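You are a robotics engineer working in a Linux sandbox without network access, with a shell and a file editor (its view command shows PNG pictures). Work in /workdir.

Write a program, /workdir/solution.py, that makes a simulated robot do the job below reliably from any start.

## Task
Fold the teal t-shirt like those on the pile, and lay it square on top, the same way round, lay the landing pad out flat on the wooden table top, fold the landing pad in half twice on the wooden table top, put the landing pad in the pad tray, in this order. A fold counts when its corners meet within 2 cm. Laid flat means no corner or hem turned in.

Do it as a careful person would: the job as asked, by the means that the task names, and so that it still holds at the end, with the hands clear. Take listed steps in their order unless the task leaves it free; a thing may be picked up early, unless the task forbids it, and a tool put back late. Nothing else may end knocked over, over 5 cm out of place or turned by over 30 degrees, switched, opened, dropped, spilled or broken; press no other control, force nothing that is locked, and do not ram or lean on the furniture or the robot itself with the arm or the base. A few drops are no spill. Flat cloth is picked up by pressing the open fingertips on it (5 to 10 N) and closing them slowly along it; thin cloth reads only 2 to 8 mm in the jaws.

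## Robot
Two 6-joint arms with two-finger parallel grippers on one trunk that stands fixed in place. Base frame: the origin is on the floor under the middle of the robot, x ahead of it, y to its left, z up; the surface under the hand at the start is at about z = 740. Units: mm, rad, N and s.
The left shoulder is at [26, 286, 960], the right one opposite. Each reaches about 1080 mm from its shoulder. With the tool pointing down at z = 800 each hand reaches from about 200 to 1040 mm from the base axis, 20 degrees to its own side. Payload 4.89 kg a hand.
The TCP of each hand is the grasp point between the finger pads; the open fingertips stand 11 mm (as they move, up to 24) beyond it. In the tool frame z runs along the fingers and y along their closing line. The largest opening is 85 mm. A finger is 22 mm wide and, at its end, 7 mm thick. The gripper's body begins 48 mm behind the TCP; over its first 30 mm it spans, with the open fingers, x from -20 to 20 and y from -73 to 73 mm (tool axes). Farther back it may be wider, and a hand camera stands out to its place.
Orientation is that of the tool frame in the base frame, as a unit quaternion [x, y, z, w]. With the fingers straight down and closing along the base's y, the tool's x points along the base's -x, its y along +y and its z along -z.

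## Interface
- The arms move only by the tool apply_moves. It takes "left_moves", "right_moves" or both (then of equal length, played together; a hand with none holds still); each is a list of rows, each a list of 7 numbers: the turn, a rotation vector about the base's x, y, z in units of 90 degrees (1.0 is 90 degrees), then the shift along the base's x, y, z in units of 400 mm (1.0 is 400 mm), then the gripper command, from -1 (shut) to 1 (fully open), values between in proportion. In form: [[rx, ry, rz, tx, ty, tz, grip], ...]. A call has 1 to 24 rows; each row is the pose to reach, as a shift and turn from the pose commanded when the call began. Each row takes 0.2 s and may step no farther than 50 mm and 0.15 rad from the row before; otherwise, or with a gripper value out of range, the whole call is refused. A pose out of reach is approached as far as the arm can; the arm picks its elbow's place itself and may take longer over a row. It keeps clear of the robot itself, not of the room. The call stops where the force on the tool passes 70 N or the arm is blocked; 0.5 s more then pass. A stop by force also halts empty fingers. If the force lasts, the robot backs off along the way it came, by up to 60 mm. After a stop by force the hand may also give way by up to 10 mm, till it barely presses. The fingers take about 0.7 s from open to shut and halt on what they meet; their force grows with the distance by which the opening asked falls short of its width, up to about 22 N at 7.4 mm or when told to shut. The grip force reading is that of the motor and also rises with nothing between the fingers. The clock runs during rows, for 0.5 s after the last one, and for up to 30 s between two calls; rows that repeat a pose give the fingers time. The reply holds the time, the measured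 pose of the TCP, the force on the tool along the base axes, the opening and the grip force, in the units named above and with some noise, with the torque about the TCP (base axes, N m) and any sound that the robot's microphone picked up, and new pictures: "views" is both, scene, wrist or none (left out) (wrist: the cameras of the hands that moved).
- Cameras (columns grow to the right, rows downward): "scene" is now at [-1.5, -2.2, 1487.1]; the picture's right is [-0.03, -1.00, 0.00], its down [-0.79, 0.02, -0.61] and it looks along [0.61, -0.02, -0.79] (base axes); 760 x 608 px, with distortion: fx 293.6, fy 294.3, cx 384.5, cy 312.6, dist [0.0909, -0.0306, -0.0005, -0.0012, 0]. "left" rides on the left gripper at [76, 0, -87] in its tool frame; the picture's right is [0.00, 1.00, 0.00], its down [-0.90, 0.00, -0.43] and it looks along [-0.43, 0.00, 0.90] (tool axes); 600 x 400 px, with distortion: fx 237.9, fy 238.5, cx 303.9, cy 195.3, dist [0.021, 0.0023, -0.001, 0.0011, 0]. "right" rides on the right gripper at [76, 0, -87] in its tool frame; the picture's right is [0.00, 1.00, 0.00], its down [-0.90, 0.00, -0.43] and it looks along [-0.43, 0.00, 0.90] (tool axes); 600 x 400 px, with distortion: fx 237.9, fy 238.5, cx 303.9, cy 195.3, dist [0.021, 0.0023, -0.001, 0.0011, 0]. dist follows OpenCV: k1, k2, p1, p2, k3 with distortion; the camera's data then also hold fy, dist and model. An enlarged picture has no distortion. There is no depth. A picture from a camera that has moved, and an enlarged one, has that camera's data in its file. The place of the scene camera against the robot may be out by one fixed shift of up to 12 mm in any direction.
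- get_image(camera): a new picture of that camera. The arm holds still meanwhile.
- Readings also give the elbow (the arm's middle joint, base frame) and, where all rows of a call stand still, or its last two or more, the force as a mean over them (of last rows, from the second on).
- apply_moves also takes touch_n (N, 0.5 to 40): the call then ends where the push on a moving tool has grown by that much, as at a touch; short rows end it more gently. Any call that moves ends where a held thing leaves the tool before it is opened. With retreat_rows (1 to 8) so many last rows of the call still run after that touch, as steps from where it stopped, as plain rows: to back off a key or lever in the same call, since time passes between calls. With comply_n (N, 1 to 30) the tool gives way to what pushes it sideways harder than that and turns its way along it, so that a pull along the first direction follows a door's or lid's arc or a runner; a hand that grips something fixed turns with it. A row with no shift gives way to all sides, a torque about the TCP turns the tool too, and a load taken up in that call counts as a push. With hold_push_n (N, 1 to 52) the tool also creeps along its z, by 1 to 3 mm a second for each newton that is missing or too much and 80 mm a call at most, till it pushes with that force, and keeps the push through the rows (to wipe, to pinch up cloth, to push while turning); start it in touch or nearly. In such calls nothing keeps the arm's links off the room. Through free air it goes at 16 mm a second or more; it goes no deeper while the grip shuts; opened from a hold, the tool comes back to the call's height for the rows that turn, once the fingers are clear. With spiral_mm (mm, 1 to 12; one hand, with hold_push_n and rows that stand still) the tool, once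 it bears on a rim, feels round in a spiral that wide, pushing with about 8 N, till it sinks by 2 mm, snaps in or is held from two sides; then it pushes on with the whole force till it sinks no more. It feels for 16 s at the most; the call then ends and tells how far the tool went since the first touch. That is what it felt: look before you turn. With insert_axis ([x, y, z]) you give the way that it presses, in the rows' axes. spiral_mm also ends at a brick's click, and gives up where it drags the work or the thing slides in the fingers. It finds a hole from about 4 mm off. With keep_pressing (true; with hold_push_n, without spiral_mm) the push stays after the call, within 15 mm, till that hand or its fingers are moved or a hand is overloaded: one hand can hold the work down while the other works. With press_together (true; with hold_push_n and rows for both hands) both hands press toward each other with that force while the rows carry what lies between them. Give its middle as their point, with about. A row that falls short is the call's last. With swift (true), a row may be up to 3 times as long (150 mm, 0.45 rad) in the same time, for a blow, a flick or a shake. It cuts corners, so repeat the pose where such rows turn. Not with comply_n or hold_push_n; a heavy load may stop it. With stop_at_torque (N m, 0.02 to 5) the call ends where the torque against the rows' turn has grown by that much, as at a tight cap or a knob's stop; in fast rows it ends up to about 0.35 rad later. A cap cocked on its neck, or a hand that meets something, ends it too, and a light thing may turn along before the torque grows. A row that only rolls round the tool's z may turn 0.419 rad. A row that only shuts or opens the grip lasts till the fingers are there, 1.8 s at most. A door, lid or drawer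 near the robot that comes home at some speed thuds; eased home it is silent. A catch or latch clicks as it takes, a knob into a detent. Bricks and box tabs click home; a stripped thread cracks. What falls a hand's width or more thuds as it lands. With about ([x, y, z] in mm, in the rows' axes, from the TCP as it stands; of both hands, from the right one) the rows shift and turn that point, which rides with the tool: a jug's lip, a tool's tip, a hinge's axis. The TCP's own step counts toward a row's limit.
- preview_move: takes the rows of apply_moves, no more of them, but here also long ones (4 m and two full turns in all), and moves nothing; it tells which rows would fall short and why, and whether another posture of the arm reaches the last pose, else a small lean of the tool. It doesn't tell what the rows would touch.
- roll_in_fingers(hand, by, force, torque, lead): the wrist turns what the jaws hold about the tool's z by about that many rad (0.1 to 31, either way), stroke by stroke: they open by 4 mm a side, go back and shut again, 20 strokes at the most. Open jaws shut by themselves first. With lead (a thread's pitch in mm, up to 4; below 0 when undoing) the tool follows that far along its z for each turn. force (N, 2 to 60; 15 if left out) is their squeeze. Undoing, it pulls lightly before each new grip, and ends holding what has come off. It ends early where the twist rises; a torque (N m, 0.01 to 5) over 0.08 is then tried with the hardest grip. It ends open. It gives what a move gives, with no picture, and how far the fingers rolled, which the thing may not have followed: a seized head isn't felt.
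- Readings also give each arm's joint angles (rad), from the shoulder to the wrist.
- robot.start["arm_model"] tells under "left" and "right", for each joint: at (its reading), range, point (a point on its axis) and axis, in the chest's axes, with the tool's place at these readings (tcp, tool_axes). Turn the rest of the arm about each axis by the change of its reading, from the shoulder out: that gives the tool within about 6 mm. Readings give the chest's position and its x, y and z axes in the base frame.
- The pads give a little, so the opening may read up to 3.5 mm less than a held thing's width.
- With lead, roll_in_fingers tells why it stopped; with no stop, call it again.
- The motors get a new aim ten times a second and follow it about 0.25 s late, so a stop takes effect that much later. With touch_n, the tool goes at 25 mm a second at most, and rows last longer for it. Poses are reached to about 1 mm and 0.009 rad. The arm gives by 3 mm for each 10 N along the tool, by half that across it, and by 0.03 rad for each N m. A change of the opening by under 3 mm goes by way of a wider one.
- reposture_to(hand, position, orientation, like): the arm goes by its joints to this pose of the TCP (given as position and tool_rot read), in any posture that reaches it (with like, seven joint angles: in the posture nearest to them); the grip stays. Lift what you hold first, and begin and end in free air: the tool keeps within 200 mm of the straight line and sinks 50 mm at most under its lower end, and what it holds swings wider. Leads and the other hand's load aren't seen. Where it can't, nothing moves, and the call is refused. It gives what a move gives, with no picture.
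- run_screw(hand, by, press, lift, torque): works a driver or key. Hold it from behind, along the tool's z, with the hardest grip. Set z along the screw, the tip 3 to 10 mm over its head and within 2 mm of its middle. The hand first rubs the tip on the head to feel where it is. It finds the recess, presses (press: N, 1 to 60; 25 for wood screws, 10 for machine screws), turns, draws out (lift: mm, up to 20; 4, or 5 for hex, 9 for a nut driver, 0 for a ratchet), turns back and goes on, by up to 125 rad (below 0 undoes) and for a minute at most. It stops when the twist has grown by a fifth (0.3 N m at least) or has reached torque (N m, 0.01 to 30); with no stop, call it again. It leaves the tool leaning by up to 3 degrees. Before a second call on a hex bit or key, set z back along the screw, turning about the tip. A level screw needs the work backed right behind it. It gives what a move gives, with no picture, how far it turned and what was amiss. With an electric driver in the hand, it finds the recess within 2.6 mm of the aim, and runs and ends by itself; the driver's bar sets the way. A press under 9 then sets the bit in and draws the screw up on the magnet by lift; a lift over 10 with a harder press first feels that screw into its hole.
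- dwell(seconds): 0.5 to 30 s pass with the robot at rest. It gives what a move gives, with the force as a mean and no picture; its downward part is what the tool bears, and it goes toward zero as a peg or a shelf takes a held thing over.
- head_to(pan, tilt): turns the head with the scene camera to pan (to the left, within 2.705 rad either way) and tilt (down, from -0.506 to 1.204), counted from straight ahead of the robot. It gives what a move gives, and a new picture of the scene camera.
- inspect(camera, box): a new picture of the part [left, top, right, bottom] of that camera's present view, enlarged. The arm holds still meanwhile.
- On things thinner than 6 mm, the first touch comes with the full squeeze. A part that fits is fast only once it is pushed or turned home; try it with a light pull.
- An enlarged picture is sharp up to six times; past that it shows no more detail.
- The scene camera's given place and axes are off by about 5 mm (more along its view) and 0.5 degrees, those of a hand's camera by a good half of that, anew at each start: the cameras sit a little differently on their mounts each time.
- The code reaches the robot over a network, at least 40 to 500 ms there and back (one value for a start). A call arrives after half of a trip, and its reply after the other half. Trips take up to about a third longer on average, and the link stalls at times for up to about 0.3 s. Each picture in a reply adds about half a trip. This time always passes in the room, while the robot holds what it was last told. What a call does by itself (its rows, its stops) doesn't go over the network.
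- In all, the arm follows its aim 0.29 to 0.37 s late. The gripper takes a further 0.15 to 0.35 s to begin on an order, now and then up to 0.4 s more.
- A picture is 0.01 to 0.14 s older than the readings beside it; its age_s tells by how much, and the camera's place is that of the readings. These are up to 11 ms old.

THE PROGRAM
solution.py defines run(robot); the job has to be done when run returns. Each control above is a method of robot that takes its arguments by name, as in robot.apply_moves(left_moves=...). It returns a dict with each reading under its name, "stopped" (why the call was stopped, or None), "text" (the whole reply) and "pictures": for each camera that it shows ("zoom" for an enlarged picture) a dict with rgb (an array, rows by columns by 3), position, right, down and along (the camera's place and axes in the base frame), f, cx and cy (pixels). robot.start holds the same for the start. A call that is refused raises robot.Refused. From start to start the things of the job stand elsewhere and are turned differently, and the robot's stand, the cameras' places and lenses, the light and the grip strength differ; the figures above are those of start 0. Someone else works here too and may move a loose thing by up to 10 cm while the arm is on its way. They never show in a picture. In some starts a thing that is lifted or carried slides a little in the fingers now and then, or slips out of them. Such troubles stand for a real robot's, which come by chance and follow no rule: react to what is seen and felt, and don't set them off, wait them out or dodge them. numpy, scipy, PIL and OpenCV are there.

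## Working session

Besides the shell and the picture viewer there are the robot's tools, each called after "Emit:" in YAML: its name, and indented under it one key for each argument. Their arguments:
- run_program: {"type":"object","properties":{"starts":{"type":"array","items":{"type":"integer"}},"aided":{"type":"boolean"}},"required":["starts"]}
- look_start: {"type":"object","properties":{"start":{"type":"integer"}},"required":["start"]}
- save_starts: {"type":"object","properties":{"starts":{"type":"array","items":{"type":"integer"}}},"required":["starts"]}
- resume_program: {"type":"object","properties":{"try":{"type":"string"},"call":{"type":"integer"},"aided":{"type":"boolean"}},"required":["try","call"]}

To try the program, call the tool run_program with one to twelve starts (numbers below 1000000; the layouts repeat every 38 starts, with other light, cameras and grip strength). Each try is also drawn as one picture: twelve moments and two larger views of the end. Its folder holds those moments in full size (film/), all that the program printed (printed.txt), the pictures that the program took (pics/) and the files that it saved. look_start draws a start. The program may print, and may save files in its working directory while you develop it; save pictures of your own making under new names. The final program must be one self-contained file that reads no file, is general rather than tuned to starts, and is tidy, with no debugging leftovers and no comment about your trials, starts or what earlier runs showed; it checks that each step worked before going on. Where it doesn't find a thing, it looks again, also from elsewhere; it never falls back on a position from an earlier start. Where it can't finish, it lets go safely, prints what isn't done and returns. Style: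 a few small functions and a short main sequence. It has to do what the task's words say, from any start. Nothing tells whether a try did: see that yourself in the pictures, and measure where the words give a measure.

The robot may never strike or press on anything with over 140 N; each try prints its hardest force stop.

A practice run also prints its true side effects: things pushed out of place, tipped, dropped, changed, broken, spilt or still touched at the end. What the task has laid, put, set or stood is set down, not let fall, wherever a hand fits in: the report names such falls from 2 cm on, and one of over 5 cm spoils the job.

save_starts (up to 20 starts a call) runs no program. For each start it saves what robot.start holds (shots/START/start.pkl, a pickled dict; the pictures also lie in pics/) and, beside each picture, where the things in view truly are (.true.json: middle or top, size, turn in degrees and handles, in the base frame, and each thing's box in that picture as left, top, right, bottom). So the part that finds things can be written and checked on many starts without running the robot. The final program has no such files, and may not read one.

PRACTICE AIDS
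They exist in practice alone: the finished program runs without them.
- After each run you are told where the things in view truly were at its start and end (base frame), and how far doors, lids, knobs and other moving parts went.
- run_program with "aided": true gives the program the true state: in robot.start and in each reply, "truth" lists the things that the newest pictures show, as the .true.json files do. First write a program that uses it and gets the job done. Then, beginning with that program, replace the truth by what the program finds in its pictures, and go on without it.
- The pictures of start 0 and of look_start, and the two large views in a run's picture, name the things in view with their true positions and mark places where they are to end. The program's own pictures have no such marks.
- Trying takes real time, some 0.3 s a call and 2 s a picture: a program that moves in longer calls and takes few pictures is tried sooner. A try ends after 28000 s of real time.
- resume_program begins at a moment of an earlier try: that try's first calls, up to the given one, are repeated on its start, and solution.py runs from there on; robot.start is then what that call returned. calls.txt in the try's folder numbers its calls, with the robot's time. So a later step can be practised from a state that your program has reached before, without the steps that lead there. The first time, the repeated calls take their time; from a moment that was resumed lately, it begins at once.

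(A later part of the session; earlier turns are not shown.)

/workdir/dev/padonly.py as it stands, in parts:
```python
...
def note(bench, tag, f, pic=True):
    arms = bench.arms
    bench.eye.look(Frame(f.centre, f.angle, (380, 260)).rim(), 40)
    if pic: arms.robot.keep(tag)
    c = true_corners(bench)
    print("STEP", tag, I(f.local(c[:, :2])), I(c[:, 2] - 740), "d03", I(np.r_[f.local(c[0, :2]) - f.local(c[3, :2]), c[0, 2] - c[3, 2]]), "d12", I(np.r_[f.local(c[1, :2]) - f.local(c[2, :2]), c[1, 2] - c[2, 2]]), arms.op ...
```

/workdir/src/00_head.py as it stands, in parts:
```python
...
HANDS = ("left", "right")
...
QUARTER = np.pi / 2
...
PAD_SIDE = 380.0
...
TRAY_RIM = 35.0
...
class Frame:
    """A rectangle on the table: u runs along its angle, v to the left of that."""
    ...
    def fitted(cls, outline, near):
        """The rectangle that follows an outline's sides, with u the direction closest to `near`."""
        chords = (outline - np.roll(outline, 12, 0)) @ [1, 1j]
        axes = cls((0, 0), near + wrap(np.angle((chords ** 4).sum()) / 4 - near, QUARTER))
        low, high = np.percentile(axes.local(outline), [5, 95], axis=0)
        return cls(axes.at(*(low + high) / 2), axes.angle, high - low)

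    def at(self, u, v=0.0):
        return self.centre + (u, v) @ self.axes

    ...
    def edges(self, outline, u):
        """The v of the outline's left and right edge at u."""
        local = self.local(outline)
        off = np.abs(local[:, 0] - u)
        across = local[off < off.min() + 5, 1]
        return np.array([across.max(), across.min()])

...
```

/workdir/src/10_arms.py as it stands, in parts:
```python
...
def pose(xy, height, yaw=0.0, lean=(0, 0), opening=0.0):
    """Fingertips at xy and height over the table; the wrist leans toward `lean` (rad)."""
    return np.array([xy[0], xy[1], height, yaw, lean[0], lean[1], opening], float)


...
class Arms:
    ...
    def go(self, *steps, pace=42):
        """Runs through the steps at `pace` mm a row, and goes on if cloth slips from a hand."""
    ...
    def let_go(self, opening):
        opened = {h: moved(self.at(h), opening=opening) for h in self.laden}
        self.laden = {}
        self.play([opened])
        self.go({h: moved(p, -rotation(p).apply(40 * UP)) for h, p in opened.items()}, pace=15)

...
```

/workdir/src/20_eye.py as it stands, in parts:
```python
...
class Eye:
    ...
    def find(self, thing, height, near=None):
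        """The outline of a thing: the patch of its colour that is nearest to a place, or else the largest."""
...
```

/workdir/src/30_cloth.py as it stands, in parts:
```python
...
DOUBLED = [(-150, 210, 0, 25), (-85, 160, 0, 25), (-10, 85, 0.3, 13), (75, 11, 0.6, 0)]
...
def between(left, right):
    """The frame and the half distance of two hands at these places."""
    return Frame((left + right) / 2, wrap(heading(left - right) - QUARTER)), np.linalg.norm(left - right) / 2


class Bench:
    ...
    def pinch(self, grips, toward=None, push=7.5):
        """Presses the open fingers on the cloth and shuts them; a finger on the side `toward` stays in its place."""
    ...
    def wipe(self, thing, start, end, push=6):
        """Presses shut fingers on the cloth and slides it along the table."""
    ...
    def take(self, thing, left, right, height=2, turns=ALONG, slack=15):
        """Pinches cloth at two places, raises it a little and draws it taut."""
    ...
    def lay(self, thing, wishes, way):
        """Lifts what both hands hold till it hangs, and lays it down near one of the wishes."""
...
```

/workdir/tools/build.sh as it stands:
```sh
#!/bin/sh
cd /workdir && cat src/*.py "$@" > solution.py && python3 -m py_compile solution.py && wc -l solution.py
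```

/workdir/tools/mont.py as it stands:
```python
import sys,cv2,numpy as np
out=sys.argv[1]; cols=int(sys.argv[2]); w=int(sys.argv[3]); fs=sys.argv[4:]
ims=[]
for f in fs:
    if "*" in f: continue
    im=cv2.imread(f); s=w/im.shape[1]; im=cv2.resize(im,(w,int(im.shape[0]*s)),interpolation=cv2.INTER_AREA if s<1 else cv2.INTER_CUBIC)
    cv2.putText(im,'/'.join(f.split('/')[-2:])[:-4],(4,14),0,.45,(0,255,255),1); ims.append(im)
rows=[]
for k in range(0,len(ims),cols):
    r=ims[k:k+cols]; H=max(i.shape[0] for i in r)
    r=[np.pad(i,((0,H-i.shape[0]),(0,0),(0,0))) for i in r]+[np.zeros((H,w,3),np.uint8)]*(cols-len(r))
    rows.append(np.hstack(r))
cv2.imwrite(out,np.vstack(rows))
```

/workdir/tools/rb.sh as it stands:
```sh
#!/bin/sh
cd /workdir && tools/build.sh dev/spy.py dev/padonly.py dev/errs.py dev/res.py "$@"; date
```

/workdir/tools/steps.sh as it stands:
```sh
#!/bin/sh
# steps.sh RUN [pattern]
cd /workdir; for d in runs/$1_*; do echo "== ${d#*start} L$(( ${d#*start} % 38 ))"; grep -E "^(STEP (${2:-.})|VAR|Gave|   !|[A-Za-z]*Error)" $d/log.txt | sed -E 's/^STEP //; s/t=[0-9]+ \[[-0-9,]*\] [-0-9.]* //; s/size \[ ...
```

Emit:
run_program:
  starts: [77,81,87,90,91,99,103,107,76,78,79,80]
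  aided: true

```text
start 77: the program ran to its end; ended at 269 s after 128 calls; force stops 0; side effects: none; picture: runs/048_start77/film.png
truly, at the start (base frame, mm): teal t-shirt middle [456.0, -250.0, 742.0], its own corners (two of the hem, then the upper outer ends) [[225.0, -83.0, 742.0], [225.0, -416.0, 742.0], [571.0, -502.0, 743.0], [571.0, 2.0, 743.0]], the middle of its top edge [659.0, -250.0, 742.0], 100% lying open; landing pad middle [353.0, 119.0, 755.0], its own corners [[246.0, 233.0, 754.0], [243.0, 23.0, 741.0], [459.0, 27.0, 741.0], [457.0, 218.0, 741.0]], 35% lying open; wooden table top top [555.0, -250.0, 740.0], turned -90.0 degrees; pad tray top [665.0, 365.0, 744.0], turned -89.0 degrees; pad tray middle [665.0, 365.0, 757.0], turned -89.0 degrees
truly, at the end (base frame, mm): teal t-shirt middle [378.0, -878.0, 769.0], its own corners (two of the hem, then the upper outer ends) [[340.0, -838.0, 743.0], [269.0, -831.0, 746.0], [361.0, -913.0, 741.0], [387.0, -829.0, 744.0]], the middle of its top edge [481.0, -968.0, 742.0], 28% lying open; landing pad middle [611.0, 16.0, 745.0], its own corners [[526.0, -82.0, 741.0], [530.0, -87.0, 742.0], [557.0, -91.0, 745.0], [553.0, -93.0, 741.0]], 27% lying open; wooden table top top [555.0, -250.0, 740.0], turned -90.0 degrees; pad tray top [665.0, 365.0, 744.0], turned -89.0 degrees; pad tray middle [665.0, 365.0, 757.0], turned -89.0 degrees

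start 81: the program ran to its end; ended at 316 s after 144 calls; force stops 0; side effects: none; picture: runs/048_start81/film.png
truly, at the start (base frame, mm): teal t-shirt middle [556.0, -250.0, 742.0], its own corners (two of the hem, then the upper outer ends) [[325.0, -83.0, 742.0], [325.0, -416.0, 742.0], [671.0, -502.0, 743.0], [671.0, 3.0, 743.0]], the middle of its top edge [759.0, -250.0, 742.0], 100% lying open; landing pad middle [453.0, 119.0, 755.0], its own corners [[346.0, 233.0, 754.0], [343.0, 23.0, 741.0], [559.0, 27.0, 741.0], [557.0, 219.0, 741.0]], 35% lying open; wooden table top top [655.0, -250.0, 740.0], turned -90.0 degrees; pad tray top [736.0, 277.0, 744.0], turned 85.0 degrees; pad tray middle [736.0, 277.0, 757.0], turned 85.0 degrees; folded teal t-shirt middle [495.0, -654.0, 771.0], turned -89.0 degrees; folded teal t-shirt middle [505.0, -650.0, 750.0], turned -91.0 degrees
truly, at the end (base frame, mm): teal t-shirt middle [485.0, -894.0, 770.0], its own corners (two of the hem, then the upper outer ends) [[407.0, -852.0, 742.0], [400.0, -934.0, 742.0], [504.0, -955.0, 741.0], [477.0, -852.0, 741.0]], the middle of its top edge [506.0, -835.0, 742.0], 19% lying open; landing pad middle [677.0, -36.0, 748.0], its own corners [[599.0, -123.0, 741.0], [578.0, -129.0, 741.0], [610.0, -148.0, 747.0], [628.0, -136.0, 741.0]], 26% lying open; wooden table top top [655.0, -250.0, 740.0], turned -90.0 degrees; pad tray top [736.0, 277.0, 744.0], turned 85.0 degrees; pad tray middle [736.0, 277.0, 757.0], turned 85.0 degrees

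start 87: the program ran to its end; ended at 272 s after 160 calls; force stops 0; side effects: none; picture: runs/048_start87/film.png
truly, at the start (base frame, mm): teal t-shirt middle [606.0, -250.0, 742.0], its own corners (two of the hem, then the upper outer ends) [[375.0, -83.0, 742.0], [375.0, -416.0, 742.0], [721.0, -502.0, 743.0], [721.0, 2.0, 743.0]], the middle of its top edge [809.0, -250.0, 742.0], 100% lying open; landing pad middle [503.0, 119.0, 755.0], its own corners [[396.0, 233.0, 754.0], [393.0, 23.0, 741.0], [609.0, 27.0, 741.0], [607.0, 218.0, 741.0]], 35% lying open; wooden table top top [705.0, -250.0, 740.0], turned -90.0 degrees; pad tray top [853.0, 333.0, 744.0], turned -20.0 degrees; pad tray middle [853.0, 333.0, 757.0], turned -20.0 degrees; folded teal t-shirt middle [545.0, -655.0, 771.0], turned -89.0 degrees; folded teal t-shirt middle [555.0, -651.0, 750.0], turned -91.0 degrees
truly, at the end (base frame, mm): teal t-shirt middle [529.0, -884.0, 775.0], its own corners (two of the hem, then the upper outer ends) [[492.0, -828.0, 742.0], [461.0, -954.0, 742.0], [512.0, -943.0, 741.0], [525.0, -867.0, 741.0]], the middle of its top edge [593.0, -932.0, 741.0], 19% lying open; landing pad middle [849.0, 333.0, 749.0], its own corners [[806.0, 463.0, 745.0], [814.0, 438.0, 752.0], [799.0, 448.0, 755.0], [797.0, 452.0, 747.0]], 26% lying open; wooden table top top [705.0, -250.0, 740.0], turned -90.0 degrees; pad tray top [853.0, 333.0, 744.0], turned -20.0 degrees; pad tray middle [853.0, 333.0, 757.0], turned -20.0 degrees; folded teal t-shirt middle [545.0, -655.0, 771.0], turned -89.0 degrees; folded teal t-shirt middle [555.0, -651.0, 750.0], turned -91.0 degrees

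start 90: the program ran to its end; ended at 253 s after 126 calls; force stops 0; side effects: none; picture: runs/048_start90/film.png
truly, at the start (base frame, mm): teal t-shirt middle [556.0, -100.0, 742.0], its own corners (two of the hem, then the upper outer ends) [[325.0, 67.0, 742.0], [325.0, -266.0, 742.0], [671.0, -352.0, 743.0], [671.0, 152.0, 743.0]], the middle of its top edge [759.0, -100.0, 742.0], 100% lying open; landing pad middle [453.0, 269.0, 755.0], its own corners [[346.0, 383.0, 754.0], [343.0, 173.0, 741.0], [559.0, 177.0, 741.0], [557.0, 368.0, 741.0]], 35% lying open; wooden table top top [655.0, -100.0, 740.0], turned -90.0 degrees; pad tray top [738.0, 490.0, 744.0], turned -5.0 degrees; pad tray middle [738.0, 490.0, 757.0], turned -5.0 degrees; folded teal t-shirt middle [495.0, -505.0, 771.0], turned -89.0 degrees
truly, at the end (base frame, mm): teal t-shirt middle [477.0, -720.0, 768.0], its own corners (two of the hem, then the upper outer ends) [[411.0, -743.0, 742.0], [383.0, -783.0, 742.0], [464.0, -791.0, 741.0], [430.0, -669.0, 741.0]], the middle of its top edge [579.0, -760.0, 741.0], 22% lying open; landing pad middle [598.0, 53.0, 746.0], its own corners [[512.0, -31.0, 741.0], [509.0, -44.0, 742.0], [529.0, -50.0, 746.0], [536.0, -45.0, 741.0]], 26% lying open; wooden table top top [655.0, -100.0, 740.0], turned -90.0 degrees; pad tray top [738.0, 490.0, 744.0], turned -5.0 degrees; pad tray middle [738.0, 490.0, 757.0], turned -5.0 degrees

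start 91: the program ran to its end; ended at 286 s after 130 calls; force stops 0; side effects: none; picture: runs/048_start91/film.png
truly, at the start (base frame, mm): teal t-shirt middle [506.0, -200.0, 742.0], its own corners (two of the hem, then the upper outer ends) [[275.0, -33.0, 742.0], [275.0, -366.0, 742.0], [621.0, -452.0, 743.0], [621.0, 52.0, 743.0]], the middle of its top edge [709.0, -200.0, 742.0], 100% lying open; landing pad middle [403.0, 169.0, 755.0], its own corners [[296.0, 283.0, 754.0], [293.0, 73.0, 741.0], [509.0, 77.0, 741.0], [507.0, 268.0, 741.0]], 35% lying open; wooden table top top [605.0, -200.0, 740.0], turned -90.0 degrees; pad tray top [763.0, 272.0, 744.0], turned -51.0 degrees; pad tray middle [763.0, 272.0, 757.0], turned -51.0 degrees
truly, at the end (base frame, mm): teal t-shirt middle [441.0, -816.0, 781.0], its own corners (two of the hem, then the upper outer ends) [[379.0, -768.0, 742.0], [358.0, -865.0, 742.0], [450.0, -882.0, 741.0], [429.0, -793.0, 741.0]], the middle of its top edge [491.0, -873.0, 743.0], 15% lying open; landing pad middle [518.0, 84.0, 745.0], its own corners [[394.0, 119.0, 741.0], [394.0, 104.0, 760.0], [406.0, 87.0, 762.0], [394.0, 94.0, 741.0]], 26% lying open; wooden table top top [605.0, -200.0, 740.0], turned -90.0 degrees; pad tray top [763.0, 272.0, 744.0], turned -51.0 degrees; pad tray middle [763.0, 272.0, 757.0], turned -51.0 degrees

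start 99: the program ran to its end; ended at 347 s after 156 calls; force stops 0; side effects: none; picture: runs/048_start99/film.png
truly, at the start (base frame, mm): teal t-shirt middle [506.0, -250.0, 742.0], its own corners (two of the hem, then the upper outer ends) [[275.0, -83.0, 742.0], [275.0, -416.0, 742.0], [621.0, -502.0, 743.0], [621.0, 2.0, 743.0]], the middle of its top edge [709.0, -250.0, 742.0], 100% lying open; landing pad middle [403.0, 119.0, 755.0], its own corners [[296.0, 233.0, 754.0], [293.0, 23.0, 741.0], [509.0, 27.0, 741.0], [507.0, 218.0, 741.0]], 35% lying open; wooden table top top [605.0, -250.0, 740.0], turned -90.0 degrees; pad tray top [708.0, 386.0, 744.0], turned 8.0 degrees; pad tray middle [708.0, 386.0, 757.0], turned 8.0 degrees
truly, at the end (base frame, mm): teal t-shirt middle [449.0, -887.0, 773.0], its own corners (two of the hem, then the upper outer ends) [[396.0, -828.0, 742.0], [369.0, -876.0, 741.0], [459.0, -995.0, 741.0], [416.0, -843.0, 741.0]], the middle of its top edge [542.0, -858.0, 743.0], 20% lying open; landing pad middle [655.0, -10.0, 745.0], its own corners [[552.0, -87.0, 741.0], [569.0, -94.0, 747.0], [575.0, -107.0, 743.0], [569.0, -98.0, 743.0]], 28% lying open; wooden table top top [605.0, -250.0, 740.0], turned -90.0 degrees; pad tray top [708.0, 386.0, 744.0], turned 8.0 degrees; folded teal t-shirt middle [445.0, -655.0, 771.0], turned -89.0 degrees; folded teal t-shirt middle [455.0, -651.0, 750.0], turned -91.0 degrees; pad tray middle [708.0, 386.0, 757.0], turned 8.0 degrees

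start 103: the program ran to its end; ended at 417 s after 209 calls; force stops 1, the hardest at 70 N; side effects: none; picture: runs/048_start103/film.png
truly, at the start (base frame, mm): teal t-shirt middle [556.0, -150.0, 742.0], its own corners (two of the hem, then the upper outer ends) [[325.0, 17.0, 742.0], [325.0, -316.0, 742.0], [671.0, -402.0, 743.0], [671.0, 102.0, 743.0]], the middle of its top edge [759.0, -150.0, 742.0], 100% lying open; landing pad middle [453.0, 219.0, 755.0], its own corners [[346.0, 333.0, 754.0], [343.0, 123.0, 741.0], [559.0, 127.0, 741.0], [557.0, 318.0, 741.0]], 35% lying open; wooden table top top [655.0, -150.0, 740.0], turned -90.0 degrees; pad tray top [645.0, 509.0, 744.0], turned 3.0 degrees; pad tray middle [645.0, 509.0, 757.0], turned 3.0 degrees; folded teal t-shirt middle [495.0, -555.0, 771.0], turned -89.0 degrees; folded teal t-shirt middle [505.0, -551.0, 750.0], turned -91.0 degrees
truly, at the end (base frame, mm): teal t-shirt middle [486.0, -780.0, 775.0], its own corners (two of the hem, then the upper outer ends) [[425.0, -786.0, 742.0], [370.0, -851.0, 746.0], [474.0, -860.0, 741.0], [493.0, -712.0, 741.0]], the middle of its top edge [515.0, -839.0, 742.0], 19% lying open; landing pad middle [562.0, 113.0, 745.0], its own corners [[480.0, 24.0, 741.0], [490.0, 13.0, 741.0], [506.0, -2.0, 748.0], [505.0, 7.0, 741.0]], 27% lying open; wooden table top top [655.0, -150.0, 740.0], turned -90.0 degrees; pad tray top [645.0, 509.0, 744.0], turned 3.0 degrees; pad tray middle [645.0, 509.0, 757.0], turned 3.0 degrees

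start 107: the program ran to its end; ended at 344 s after 182 calls; force stops 0; side effects: none; picture: runs/048_start107/film.png
truly, at the start (base frame, mm): teal t-shirt middle [556.0, -200.0, 742.0], its own corners (two of the hem, then the upper outer ends) [[325.0, -33.0, 742.0], [325.0, -366.0, 742.0], [671.0, -452.0, 743.0], [671.0, 52.0, 743.0]], the middle of its top edge [759.0, -200.0, 742.0], 100% lying open; landing pad middle [427.0, 232.0, 737.0], its own corners [[300.0, 479.0, 741.0], [268.0, 117.0, 649.0], [541.0, -6.0, 741.0], [658.0, 357.0, 748.0]], 97% lying open; wooden table top top [655.0, -200.0, 740.0], turned -90.0 degrees; pad tray top [832.0, 359.0, 744.0], turned 137.0 degrees; pad tray middle [832.0, 359.0, 757.0], turned 137.0 degrees
truly, at the end (base frame, mm): teal t-shirt middle [485.0, -830.0, 774.0], its own corners (two of the hem, then the upper outer ends) [[420.0, -815.0, 742.0], [438.0, -904.0, 741.0], [492.0, -882.0, 741.0], [483.0, -767.0, 741.0]], the middle of its top edge [528.0, -912.0, 745.0], 20% lying open; landing pad middle [455.0, -244.0, 745.0], its own corners [[333.0, -280.0, 754.0], [358.0, -284.0, 746.0], [326.0, -278.0, 741.0], [365.0, -272.0, 741.0]], 28% lying open; wooden table top top [655.0, -200.0, 740.0], turned -90.0 degrees; pad tray top [404.0, 115.0, 744.0], turned 149.0 degrees; pad tray middle [404.0, 115.0, 757.0], turned 149.0 degrees; folded teal t-shirt middle [505.0, -601.0, 750.0], turned -91.0 degrees; folded teal t-shirt middle [495.0, -605.0, 771.0], turned -89.0 degrees

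start 76: the program ran to its end; ended at 210 s after 114 calls; force stops 0; side effects: none; picture: runs/048_start76/film.png
truly, at the start (base frame, mm): teal t-shirt middle [606.0, -300.0, 742.0], its own corners (two of the hem, then the upper outer ends) [[375.0, -133.0, 742.0], [375.0, -466.0, 742.0], [721.0, -552.0, 743.0], [721.0, -47.0, 743.0]], the middle of its top edge [809.0, -300.0, 742.0], 100% lying open; landing pad middle [520.0, 118.0, 741.0], its own corners [[302.0, 285.0, 731.0], [355.0, -93.0, 741.0], [729.0, -44.0, 744.0], [675.0, 334.0, 741.0]], 100% lying open; wooden table top top [705.0, -300.0, 740.0], turned -90.0 degrees; pad tray top [910.0, 336.0, 744.0], turned -171.0 degrees
truly, at the end (base frame, mm): teal t-shirt middle [539.0, -924.0, 779.0], its own corners (two of the hem, then the upper outer ends) [[491.0, -911.0, 742.0], [455.0, -939.0, 742.0], [560.0, -1001.0, 741.0], [557.0, -925.0, 741.0]], the middle of its top edge [632.0, -874.0, 746.0], 17% lying open; landing pad middle [569.0, 294.0, 746.0], its own corners [[475.0, 374.0, 741.0], [460.0, 364.0, 763.0], [466.0, 358.0, 742.0], [481.0, 341.0, 741.0]], 24% lying open; wooden table top top [705.0, -300.0, 740.0], turned -90.0 degrees; pad tray middle [910.0, 336.0, 757.0], turned -171.0 degrees

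start 78: the program ran to its end; ended at 311 s after 142 calls; force stops 0; side effects: none; picture: runs/048_start78/film.png
truly, at the start (base frame, mm): teal t-shirt middle [506.0, -150.0, 742.0], its own corners (two of the hem, then the upper outer ends) [[275.0, 17.0, 742.0], [275.0, -317.0, 742.0], [621.0, -402.0, 743.0], [621.0, 102.0, 743.0]], the middle of its top edge [709.0, -150.0, 742.0], 100% lying open; landing pad middle [399.0, 246.0, 740.0], its own corners [[210.0, 445.0, 731.0], [207.0, 63.0, 728.0], [581.0, 54.0, 747.0], [586.0, 435.0, 741.0]], 100% lying open; wooden table top top [605.0, -150.0, 740.0], turned -90.0 degrees; pad tray top [803.0, 288.0, 744.0], turned -163.0 degrees; pad tray middle [803.0, 288.0, 757.0], turned -163.0 degrees; folded teal t-shirt middle [445.0, -555.0, 771.0], turned -89.0 degrees; folded teal t-shirt middle [455.0, -551.0, 750.0], turned -91.0 degrees
truly, at the end (base frame, mm): teal t-shirt middle [438.0, -790.0, 775.0], its own corners (two of the hem, then the upper outer ends) [[391.0, -768.0, 741.0], [354.0, -815.0, 741.0], [430.0, -832.0, 741.0], [426.0, -708.0, 741.0]], the middle of its top edge [496.0, -775.0, 742.0], 20% lying open; landing pad middle [804.0, 286.0, 749.0], its own corners [[689.0, 362.0, 745.0], [707.0, 350.0, 750.0], [694.0, 335.0, 755.0], [687.0, 343.0, 746.0]], 26% lying open; wooden table top top [605.0, -150.0, 740.0], turned -90.0 degrees; pad tray top [803.0, 288.0, 744.0], turned -163.0 degrees; pad tray middle [803.0, 288.0, 757.0], turned -163.0 degrees; folded teal t-shirt middle [445.0, -555.0, 771.0], turned -89.0 degrees; folded teal t-shirt middle [455.0, -551.0, 750.0], turned -91.0 degrees

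start 79: the program ran to its end; ended at 237 s after 113 calls; force stops 0; side effects: none; picture: runs/048_start79/film.png
truly, at the start (base frame, mm): teal t-shirt middle [606.0, -150.0, 742.0], its own corners (two of the hem, then the upper outer ends) [[375.0, 17.0, 742.0], [375.0, -316.0, 742.0], [721.0, -402.0, 743.0], [721.0, 102.0, 743.0]], the middle of its top edge [809.0, -150.0, 742.0], 100% lying open; landing pad middle [483.0, 261.0, 739.0], its own corners [[313.0, 435.0, 686.0], [313.0, 56.0, 731.0], [686.0, 92.0, 748.0], [644.0, 471.0, 741.0]], 100% lying open; wooden table top top [705.0, -150.0, 740.0], turned -90.0 degrees; pad tray top [868.0, 253.0, 744.0], turned 1.0 degrees; pad tray middle [868.0, 253.0, 757.0], turned 1.0 degrees; folded teal t-shirt middle [545.0, -555.0, 771.0], turned -89.0 degrees; folded teal t-shirt middle [555.0, -551.0, 750.0], turned -91.0 degrees
truly, at the end (base frame, mm): teal t-shirt middle [552.0, -795.0, 774.0], its own corners (two of the hem, then the upper outer ends) [[466.0, -754.0, 742.0], [435.0, -821.0, 742.0], [549.0, -864.0, 741.0], [522.0, -745.0, 741.0]], the middle of its top edge [560.0, -753.0, 750.0], 19% lying open; landing pad middle [554.0, 258.0, 746.0], its own corners [[464.0, 350.0, 741.0], [467.0, 347.0, 769.0], [465.0, 338.0, 763.0], [461.0, 342.0, 742.0]], 25% lying open; wooden table top top [705.0, -150.0, 740.0], turned -90.0 degrees; pad tray top [868.0, 253.0, 744.0], turned 1.0 degrees; pad tray middle [868.0, 253.0, 757.0], turned 1.0 degrees

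start 80: the program ran to its end; ended at 212 s after 112 calls; force stops 0; side effects: none; picture: runs/048_start80/film.png
truly, at the start (base frame, mm): teal t-shirt middle [606.0, -300.0, 742.0], its own corners (two of the hem, then the upper outer ends) [[375.0, -133.0, 742.0], [375.0, -466.0, 742.0], [721.0, -552.0, 743.0], [721.0, -47.0, 742.0]], the middle of its top edge [809.0, -300.0, 742.0], 100% lying open; landing pad middle [531.0, 105.0, 741.0], its own corners [[324.0, 289.0, 741.0], [350.0, -92.0, 741.0], [727.0, -72.0, 746.0], [702.0, 308.0, 741.0]], 100% lying open; wooden table top top [705.0, -300.0, 740.0], turned -90.0 degrees; pad tray top [895.0, 173.0, 744.0], turned -64.0 degrees; pad tray middle [895.0, 173.0, 757.0], turned -64.0 degrees; folded teal t-shirt middle [545.0, -704.0, 771.0], turned -89.0 degrees; folded teal t-shirt middle [555.0, -700.0, 750.0], turned -91.0 degrees
truly, at the end (base frame, mm): teal t-shirt middle [537.0, -964.0, 770.0], its own corners (two of the hem, then the upper outer ends) [[453.0, -900.0, 742.0], [456.0, -990.0, 742.0], [540.0, -1016.0, 741.0], [537.0, -886.0, 741.0]], the middle of its top edge [556.0, -915.0, 744.0], 19% lying open; landing pad middle [603.0, 49.0, 744.0], its own corners [[485.0, 94.0, 741.0], [481.0, 110.0, 741.0], [482.0, 77.0, 748.0], [481.0, 76.0, 742.0]], 27% lying open; wooden table top top [705.0, -300.0, 740.0], turned -90.0 degrees; pad tray top [895.0, 173.0, 744.0], turned -64.0 degrees; pad tray middle [895.0, 173.0, 757.0], turned -64.0 degrees
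```

```bash
cd /workdir; tools/steps.sh 048 'lay_flat|fold_again|corner_stack|put_in|take_d.*FAIL|hang.*FAIL' | cut -c1-165
```

```text
== 103 L27
lay_flat size [374,364] sides [321,379,377,345] diag [500,504] turn 0.0 top 26 open 0.92 FAIL the pad does not lie flat
lay_flat size [357,377] sides [366,336,301,371] diag [463,505] turn 0.3 top 35 open 0.90 FAIL the pad does not lie flat
lay_flat size [375,373] sides [377,376,351,319] diag [481,522] turn 0.1 top 23 open 0.95 FAIL the pad does not lie flat
   ! call 123 stopped in row 1 (right hand): the force on the tool passed its limit at 70 N
lay_flat size [385,378] sides [376,375,374,367] diag [527,528] turn -0.0 top 9 open 1.00
take_doubled size [384,201] centres top 9.1 bottom 1.4 FAIL a pinch missed the cloth
fold_again size [183,209] corners [[15,15],[12,-7],[-16,-3],[-11,-4]] max 35 top 36 open 0.25
 cs seen [-23,-13] [[-7,-29],[0,4]] true [[-10,-32],[-23,-14],[0,2],[-5,0]] z [1,7,2,1] max 35
   ! call 209 left hand out of reach, approached as far as the arm can: row 3 (row 3: the arm would meet the other arm; short by 9.0 mm and 0.105 rad)
 cs true [[-5,1],[-3,16],[-2,38],[-8,31]] z [1,1,8,1] max 37 FAIL an arm was held up
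Gave up an arm was held up
== 107 L31
lay_flat size [372,372] sides [327,320,343,340] diag [519,415] turn -0.1 top 40 open 0.96 FAIL the pad does not lie flat
lay_flat size [380,382] sides [364,345,346,365] diag [536,465] turn 0.9 top 14 open 1.00 FAIL the pad does not lie flat
lay_flat size [379,375] sides [313,318,349,369] diag [490,461] turn 2.1 top 21 open 0.98 FAIL the pad does not lie flat
lay_flat size [381,381] sides [364,346,347,370] diag [531,476] turn 1.6 top 11 open 1.00
fold_again size [190,215] corners [[-7,11],[1,-13],[-6,20],[11,-19]] max 42 top 41 open 0.27
 cs seen [-6,8] [[2,2]] true [[-5,10],[-27,21],[0,3],[-39,18]] z [12,5,1,1] max 42
   ! call 182 left hand out of reach, approached as far as the arm can: row 2 (row 2: the arm would meet the other arm; short by 11.0 mm and 0.087 rad)
 cs true [[-5,18],[-28,30],[1,14],[-38,20]] z [14,6,1,1] max 39 FAIL an arm was held up
Gave up an arm was held up
== 76 L0
lay_flat size [383,382] sides [375,381,373,374] diag [535,528] turn -0.0 top 7 open 1.00
fold_again size [199,187] corners [[4,13],[1,10],[-15,-12],[10,-11]] max 32 top 35 open 0.26
 cs seen [0,7] [[1,1],[-5,33]] true [[1,-1],[1,4],[-3,30],[-20,12]] z [5,17,13,1] max 32
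   ! call 109 stopped in row 2 (left hand): the held thing left the tool
 cs seen [10,24] [[7,7]] true [[6,6],[12,23],[4,24],[-18,28]] z [1,23,2,1] max 38
Gave up something has been moved
== 77 L1
lay_flat size [383,376] sides [375,371,371,376] diag [528,528] turn -0.0 top 6 open 1.00
fold_again size [197,215] corners [[14,15],[8,4],[-11,-12],[-10,-8]] max 37 top 36 open 0.27
 cs seen [-8,14] [[-3,33],[-4,1]] true [[-2,2],[-6,14],[-4,39],[-1,35]] z [1,3,5,1] max 37
   ! call 128 left hand out of reach, approached as far as the arm can: row 4 (row 4: the arm would meet the other arm; short by 7.0 mm and 0.105 rad)
 cs true [[10,44],[11,50],[-6,72],[-1,71]] z [1,2,5,1] max 33 FAIL an arm was held up
Gave up an arm was held up
== 78 L2
lay_flat size [383,384] sides [377,381,376,377] diag [537,532] turn -0.0 top 4 open 1.00
fold_again size [196,189] corners [[2,12],[6,8],[-5,-15],[-2,-5]] max 34 top 38 open 0.27
 cs seen [-15,-3] [[-2,-2]] true [[-1,-2],[-7,-2],[-15,22],[-9,12]] z [3,26,23,8] max 34
   ! call 109 stopped in row 2 (left hand): the held thing left the tool
 cs seen [-2,-6] [[6,-5],[-2,16]] true [[7,-5],[1,-5],[-8,18],[0,16]] z [1,4,4,2] max 27
 cs seen [0,7] [[2,14],[10,-5]] true [[11,-5],[4,6],[-6,17],[3,13]] z [1,14,19,1] max 33
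put_in_tray size [281,264] corners [[-1,15],[13,-1],[-4,-12],[-8,-2]] max 29 top 45 open 0.26
 cs seen [-27,-2] [[-4,-5],[-13,14]] true [[-2,-5],[-24,-2],[-19,17],[-9,13]] z [5,10,15,6] max 29
== 79 L3
lay_flat size [385,382] sides [374,380,378,381] diag [538,532] turn -0.0 top 5 open 1.00
fold_again size [205,187] corners [[1,7],[11,7],[-7,-11],[-5,-3]] max 26 top 39 open 0.27
 cs seen [-7,-14] [[2,-6],[-2,6]] true [[0,-5],[-7,-12],[-8,15],[-4,7]] z [1,4,5,3] max 26
 cs seen [-2,-8] [[7,5],[8,-7]] true [[7,-5],[3,-5],[-2,3],[3,3]] z [1,29,23,2] max 28
Gave up something has been moved
== 80 L4
lay_flat size [384,381] sides [373,379,377,377] diag [536,529] turn 0.1 top 6 open 1.00
fold_again size [206,198] corners [[6,8],[10,12],[-7,-12],[-9,-9]] max 29 top 43 open 0.27
 cs seen [-4,-5] [[-5,1],[-7,22]] true [[-2,-2],[-2,-8],[-7,21],[-4,20]] z [1,3,4,2] max 29
 cs seen [17,-10] [[4,21]] true [[11,1],[20,-13],[8,18],[8,19]] z [1,1,8,2] max 34
Gave up something has been moved
== 81 L5
lay_flat size [377,379] sides [370,372,368,374] diag [532,517] turn 0.2 top 10 open 1.00
take_doubled size [365,204] centres top -0.0 bottom -4.3 FAIL a layer of the pad was missed
fold_again size [194,212] corners [[9,6],[10,14],[-11,1],[-7,-21]] max 39 top 38 open 0.25
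 cs seen [-5,-25] [[-2,1]] true [[-10,-16],[-5,-23],[0,1],[-18,14]] z [1,2,6,1] max 39
   ! call 144 left hand out of reach, approached as far as the arm can: row 2 (row 2: the arm would meet the other arm; short by 8.0 mm and 0.087 rad)
 cs true [[-7,17],[13,8],[1,43],[-21,45]] z [1,1,7,1] max 50 FAIL an arm was held up
Gave up an arm was held up
== 87 L11
lay_flat size [380,380] sides [371,374,346,350] diag [494,524] turn 0.3 top 16 open 1.00
fold_again size [194,190] corners [[10,15],[-9,-8],[1,-6],[-2,-1]] max 31 top 34 open 0.27
 cs seen [4,27] [[5,-4],[2,15]] true [[2,-6],[0,24],[-6,15],[0,14]] z [1,7,5,2] max 31
   ! call 125 stopped in row 2 (left hand): the held thing left the tool
 cs seen [15,15] [[16,4]] true [[13,2],[12,13],[5,13],[8,15]] z [1,10,8,2] max 15
   ! call 133 stopped in row 2 (left hand): the held thing left the tool
 cs seen [15,20] [[18,14]] true [[15,12],[12,17],[6,17],[8,19]] z [1,10,8,2] max 12
put_in_tray size [280,275] corners [[-2,13],[14,-8],[-4,-4],[-7,-1]] max 27 top 37 open 0.26
 cs seen [-24,-1] [[5,-4]] true [[2,-6],[-24,-3],[-8,6],[-4,6]] z [5,12,15,7] max 27
== 90 L14
lay_flat size [378,379] sides [365,367,374,377] diag [533,515] turn 0.3 top 8 open 1.00
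fold_again size [194,209] corners [[10,9],[8,9],[-12,-5],[-7,-13]] max 28 top 32 open 0.27
 cs seen [-6,-22] [[-2,2]] true [[-3,-25],[-2,-24],[2,1],[-7,3]] z [1,4,8,1] max 28
   ! call 126 left hand out of reach, approached as far as the arm can: row 2 (row 2: the arm would meet the other arm; short by 5.0 mm and 0.052 rad)
 cs true [[-3,7],[8,15],[-3,33],[-12,34]] z [1,2,6,1] max 28 FAIL an arm was held up
Gave up an arm was held up
== 91 L15
lay_flat size [380,380] sides [371,373,371,377] diag [532,523] turn 0.3 top 10 open 1.00
fold_again size [198,197] corners [[5,11],[9,7],[-7,-10],[-7,-9]] max 25 top 37 open 0.27
 cs seen [-7,0] [[-6,21],[0,-2]] true [[-2,-1],[-7,-1],[-7,22],[-7,21]] z [1,6,5,1] max 25
   ! call 125 stopped in row 2 (left hand): the held thing left the tool
 cs seen [1,6] [[2,15],[6,-9]] true [[4,-9],[3,6],[-11,21],[1,16]] z [1,20,22,1] max 40
Gave up something has been moved
== 99 L23
lay_flat size [379,374] sides [372,376,367,379] diag [537,520] turn 0.3 top 8 open 1.00 FAIL the pad does not lie flat
lay_flat size [380,380] sides [377,378,366,380] diag [536,526] turn -0.3 top 7 open 1.00
take_doubled size [385,200] centres top 3.7 bottom -3.8 FAIL a layer of the pad was missed
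fold_again size [194,221] corners [[9,14],[3,-3],[-10,-9],[-1,-3]] max 31 top 26 open 0.28
Gave up the second fold came out askew
```

```bash
cd /workdir && python3 tools/mont.py my/m.png 5 340 runs/048_start{77,81,87,90,91,99}/*{diag,lay_flat}.png runs/048_start107/*lay_flat.png runs/048_start{77,87,91}/*draw_out.png; python3 tools/mont.py my/m2.png 4 420 runs/048_start{76,77,78,79,80,81,87,90,91,99,103}/*fold_again.png
```

```text
(no output)
```

View /workdir/my/m.png

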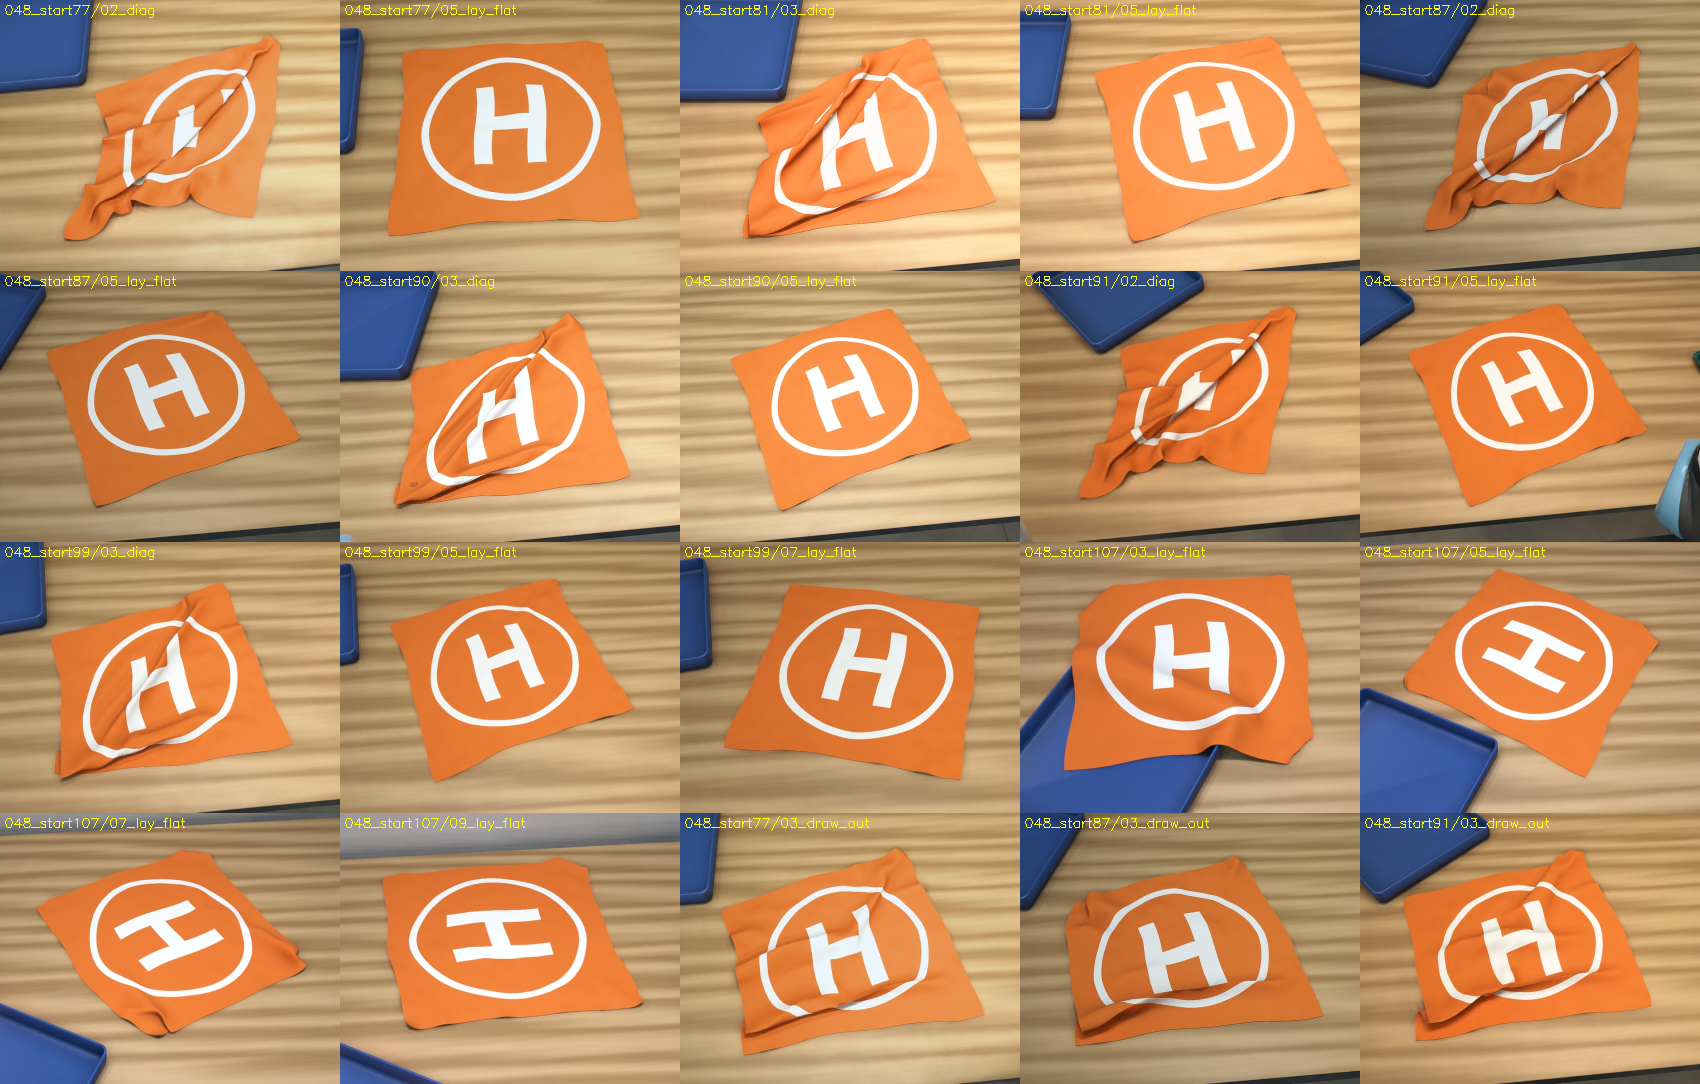

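View /workdir/my/m2.png

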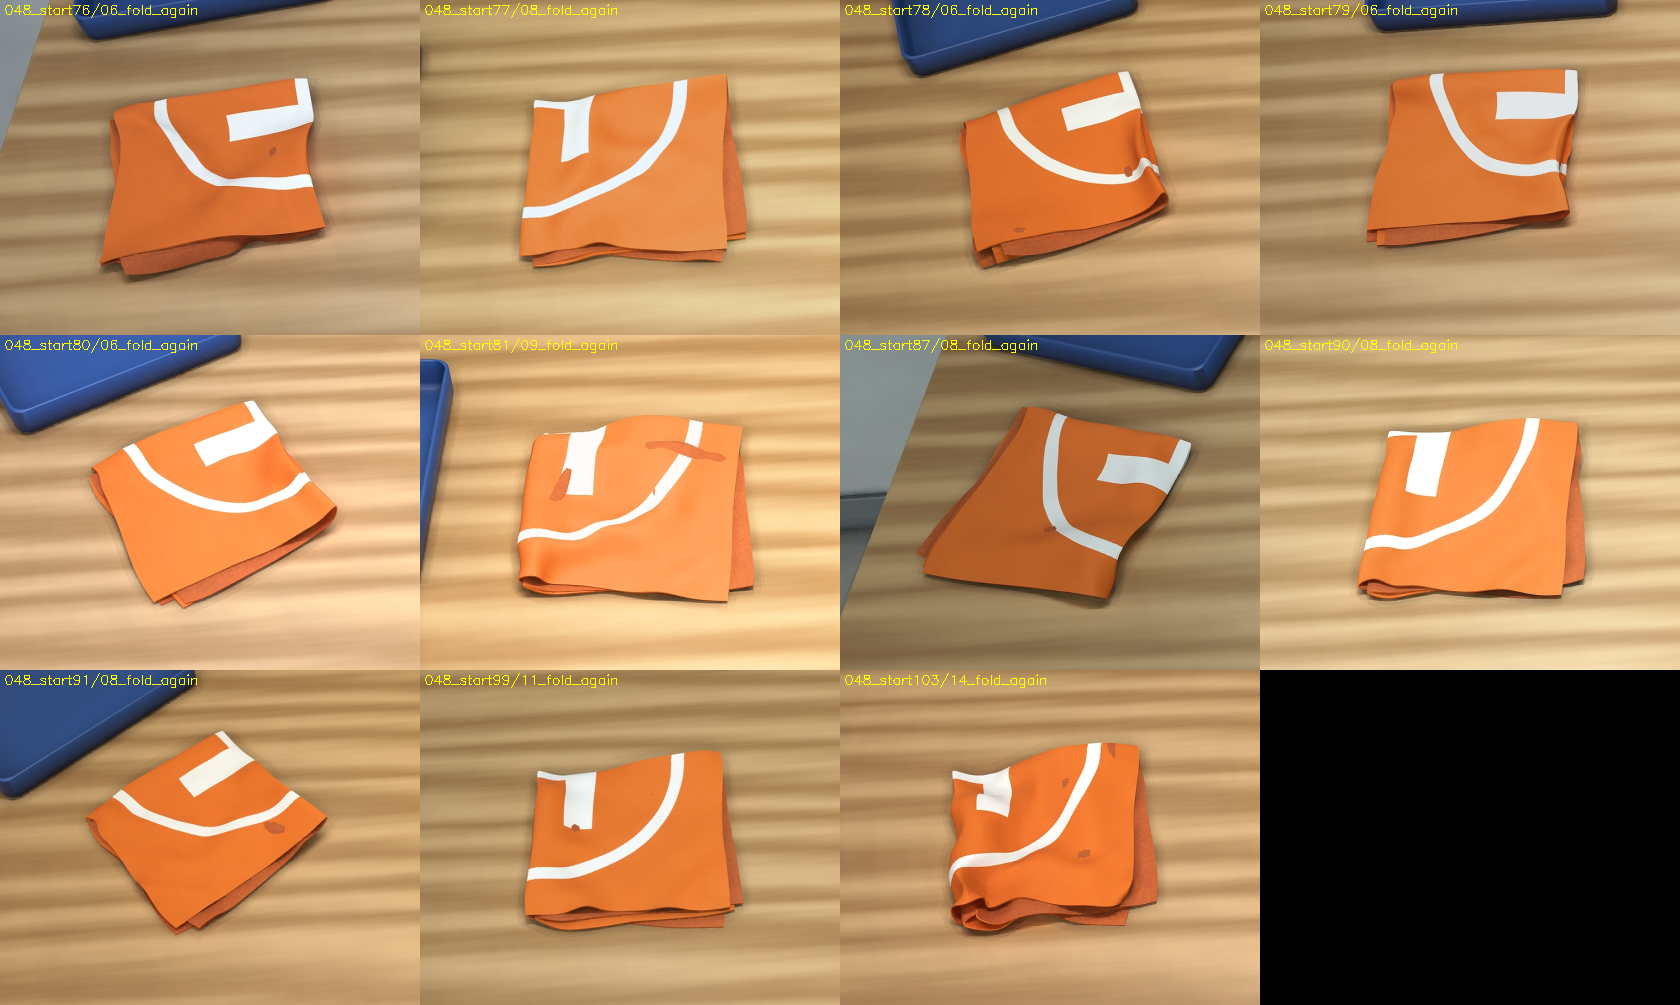

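```bash
cd /workdir
cat dev/res.py tools/errs.py; grep -n "BEGIN" runs/048_start80/log.txt | head; cat dev/v31.py | head -60
```

```text
def run(robot):
    robot.start.setdefault("pictures", {})
    for h in HANDS: robot.start["pictures"].setdefault(h, {"rgb": np.zeros((400, 600, 3))})
    bench = Bench(Spy(robot)); bench.arms.robot.bench = bench
    bench.eye.error = np.array(ERRS[K])
    try:
        bench.arms.park(); bench.eye.turn(0)
        bench.table = hull(np.vstack(bench.eye.look().outlines(["wood"], 0)))
        resumed(bench)
    except Exception as e:
        print("Gave up", traceback.format_exc()[-600:] if not isinstance(e, Failed) else e)
import sys,glob,pickle,numpy as np
out={}
for d in sorted(glob.glob('/workdir/runs/*_start*')):
    f=glob.glob(d+'/01_survey.pkl')
    if f and int(d.split('/')[-1][:3])>=25:
        out[int(d.split('start')[1].split('_')[0])]=np.round(pickle.load(open(f[0],'rb'))['error'],5).tolist()
open('/workdir/dev/errs.py','w').write('\nERRS = %r\n'%out)
3:BEGIN survey #0
18:BEGIN lay_flat #28
20:BEGIN hang_out #33
48:BEGIN fold_once #53
74:BEGIN fold_again #77
75:BEGIN take_doubled #79
96:BEGIN corner_stack #101
105:BEGIN corner_stack #108

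TOE, LEAN, WIDE, SCOOP, SNAP, ASYM, PUSH = -15, 0.12, 56, 0, True, 0, 7.5
def take_doubled(bench, half, tries):
    arms = bench.arms
    outline = bench.find("pad", 5)
    frame = Frame.fitted(outline, half.angle + QUARTER)
    left, right = frame.edges(outline, 0)
    edge = Frame(frame.at(next(tries), left), frame.angle)
    arms.go(*({"left": pose(edge.at(0, v), z, frame.angle - QUARTER, LEAN * frame.axes[1], WIDE)} for v, z in ((-11, 130), (-31, 60))))
    view = bench.eye.from_hand("left")
    places = [edge.at(u, v) for u in range(-35, 36, 5) for v in np.arange(-50, 30, 0.5)]
    lower, upper = (80 * view.share(tints, places, 2) - 50 for tints in (["face", "back", "grey"], ["face", "grey"]))
    require(abs(lower) < 15, "something has been moved")
    on_edge = pose(edge.at(0, upper + TOE + 11), 2, frame.angle - QUARTER, LEAN * frame.axes[1], WIDE)
    if SCOOP: on_edge = pose(edge.at(0, lower - 8 - WIDE / 2), 3, frame.angle, 0.04 * frame.axes[1], WIDE)
    line, apart = between(on_edge[:2], frame.at(0, right + 6))
    grips = {**abreast(line, apart, 0, 4, opening=56), "left": on_edge}
    bench.approach("pad", grips)
    bench.pinch(grips, line.at(100 * ASYM) if ASYM else None, PUSH)
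    o0 = arms.opening("left")
    if SNAP: hand_snap(bench, "pinched", ["left"], (180, 90, 420, 270))
    lifted = {h: moved(p, 14 * UP, 0) for h, p in grips.items()}
    arms.go(*[lifted] * 3, pace=12)
    o1 = arms.opening("left")
    arms.go(*[abreast(line, apart, 0, 60, turns=(0 if SCOOP else -QUARTER, QUARTER))] * 3)
    print("STEP strip %.1f %.1f o %.1f %.1f %.1f r %.1f T %.1f" % (lower, upper, o0, o1, arms.opening("left"), arms.opening("right"), arms.tension()))
    if SNAP: hand_snap(bench, "lifted", ["left"], (150, 60, 450, 285)); snap(bench, "lifted", Frame(line.centre, 0, (250, 250)).rim(), 40)
    require(arms.holding(HANDS), "slipped")
take_doubled = watched(take_doubled)

def resumed(bench):
    half = Frame.fitted(bench.find("pad", 5), -0.7)
    pack = fold_again(bench, half)

GENTLE = {"left": 0, "right": 0}
_play = Arms.play
def play(self, rows, **o):
    return _play(self, [{h: moved(p, opening=max(p[6], GENTLE[h] * bool(self.laden))) for h, p in r.items()} for r in rows], **o)
Arms.play = play
```

```bash
cd /workdir && python3 tools/errs.py && cat > dev/v49.py <<'E'

HIGH, RLEAN, PIN, RAD, SNAPS, PACE = 60, 0.5, False, 0, True, 20
def around(laid, half, a, h, lean):
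    """left hand at angle a round the centre"""
    r = np.sqrt(max(half ** 2 - h ** 2, 1)) + RAD * np.sin(a)
    arm = Frame(laid.at(75 + 15 * np.sin(a)), laid.angle + QUARTER + a)
    return {"left": pose(arm.at(r), h, arm.angle - np.pi, lean * arm.axes[1])}

def roll_over(bench, flat):
    arms = bench.arms
    bench.find("tray", TRAY_RIM - 10)
    outline = bench.find("pad", 2)
    flat = Frame.fitted(outline, 0)
    left, right = flat.edges(outline, 0)
    bench.take("pad", flat.at(-5, left - 17), flat.at(1, right + 17))
    laid = bench.lay("pad", [Frame((480, 110), 0, (PAD_SIDE / 2, PAD_SIDE))], DOUBLED)
    half = between(*(arms.at(h)[:2] for h in HANDS))[1]
    print("STEP laid", laid.centre, laid.angle, half, "#", arms.robot.calls)
    sweep(bench, laid, half)

def sweep(bench, laid, half):
    arms = bench.arms
    view = Frame(laid.centre, laid.angle - QUARTER)
    arms.laden = {"right": 0}; arms.let_go(26)
    arms.go({"right": pose(arms.at("right"), 150, arms.at("right")[3])}, {"right": pose((560, -680), 300)})
    note(bench, "0", view)
    A = np.radians(np.arange(10, 181, 10))
    rows = [around(laid, half, a, np.interp(np.degrees(a), (0, 20, 150, 180), (11, HIGH, HIGH, 24)), np.interp(np.degrees(a), (0, 30), (-0.6, RLEAN))) for a in A]
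    for i, j in ((0, 5), (5, 9), (9, 12), (12, 15), (15, 18)) if SNAPS else ((0, 18),):
        arms.go(*rows[i:j], pace=PACE)
        note(bench, "a%d" % (10 * j), view)
    arms.laden = {"left": 0}; arms.let_go(26)
    bench.find("pad", 10); note(bench, "end", view)

def resumed(bench): roll_over(bench, None)
E
tools/rb.sh dev/v49.py
```

```text
1111 solution.py
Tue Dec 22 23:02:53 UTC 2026
```

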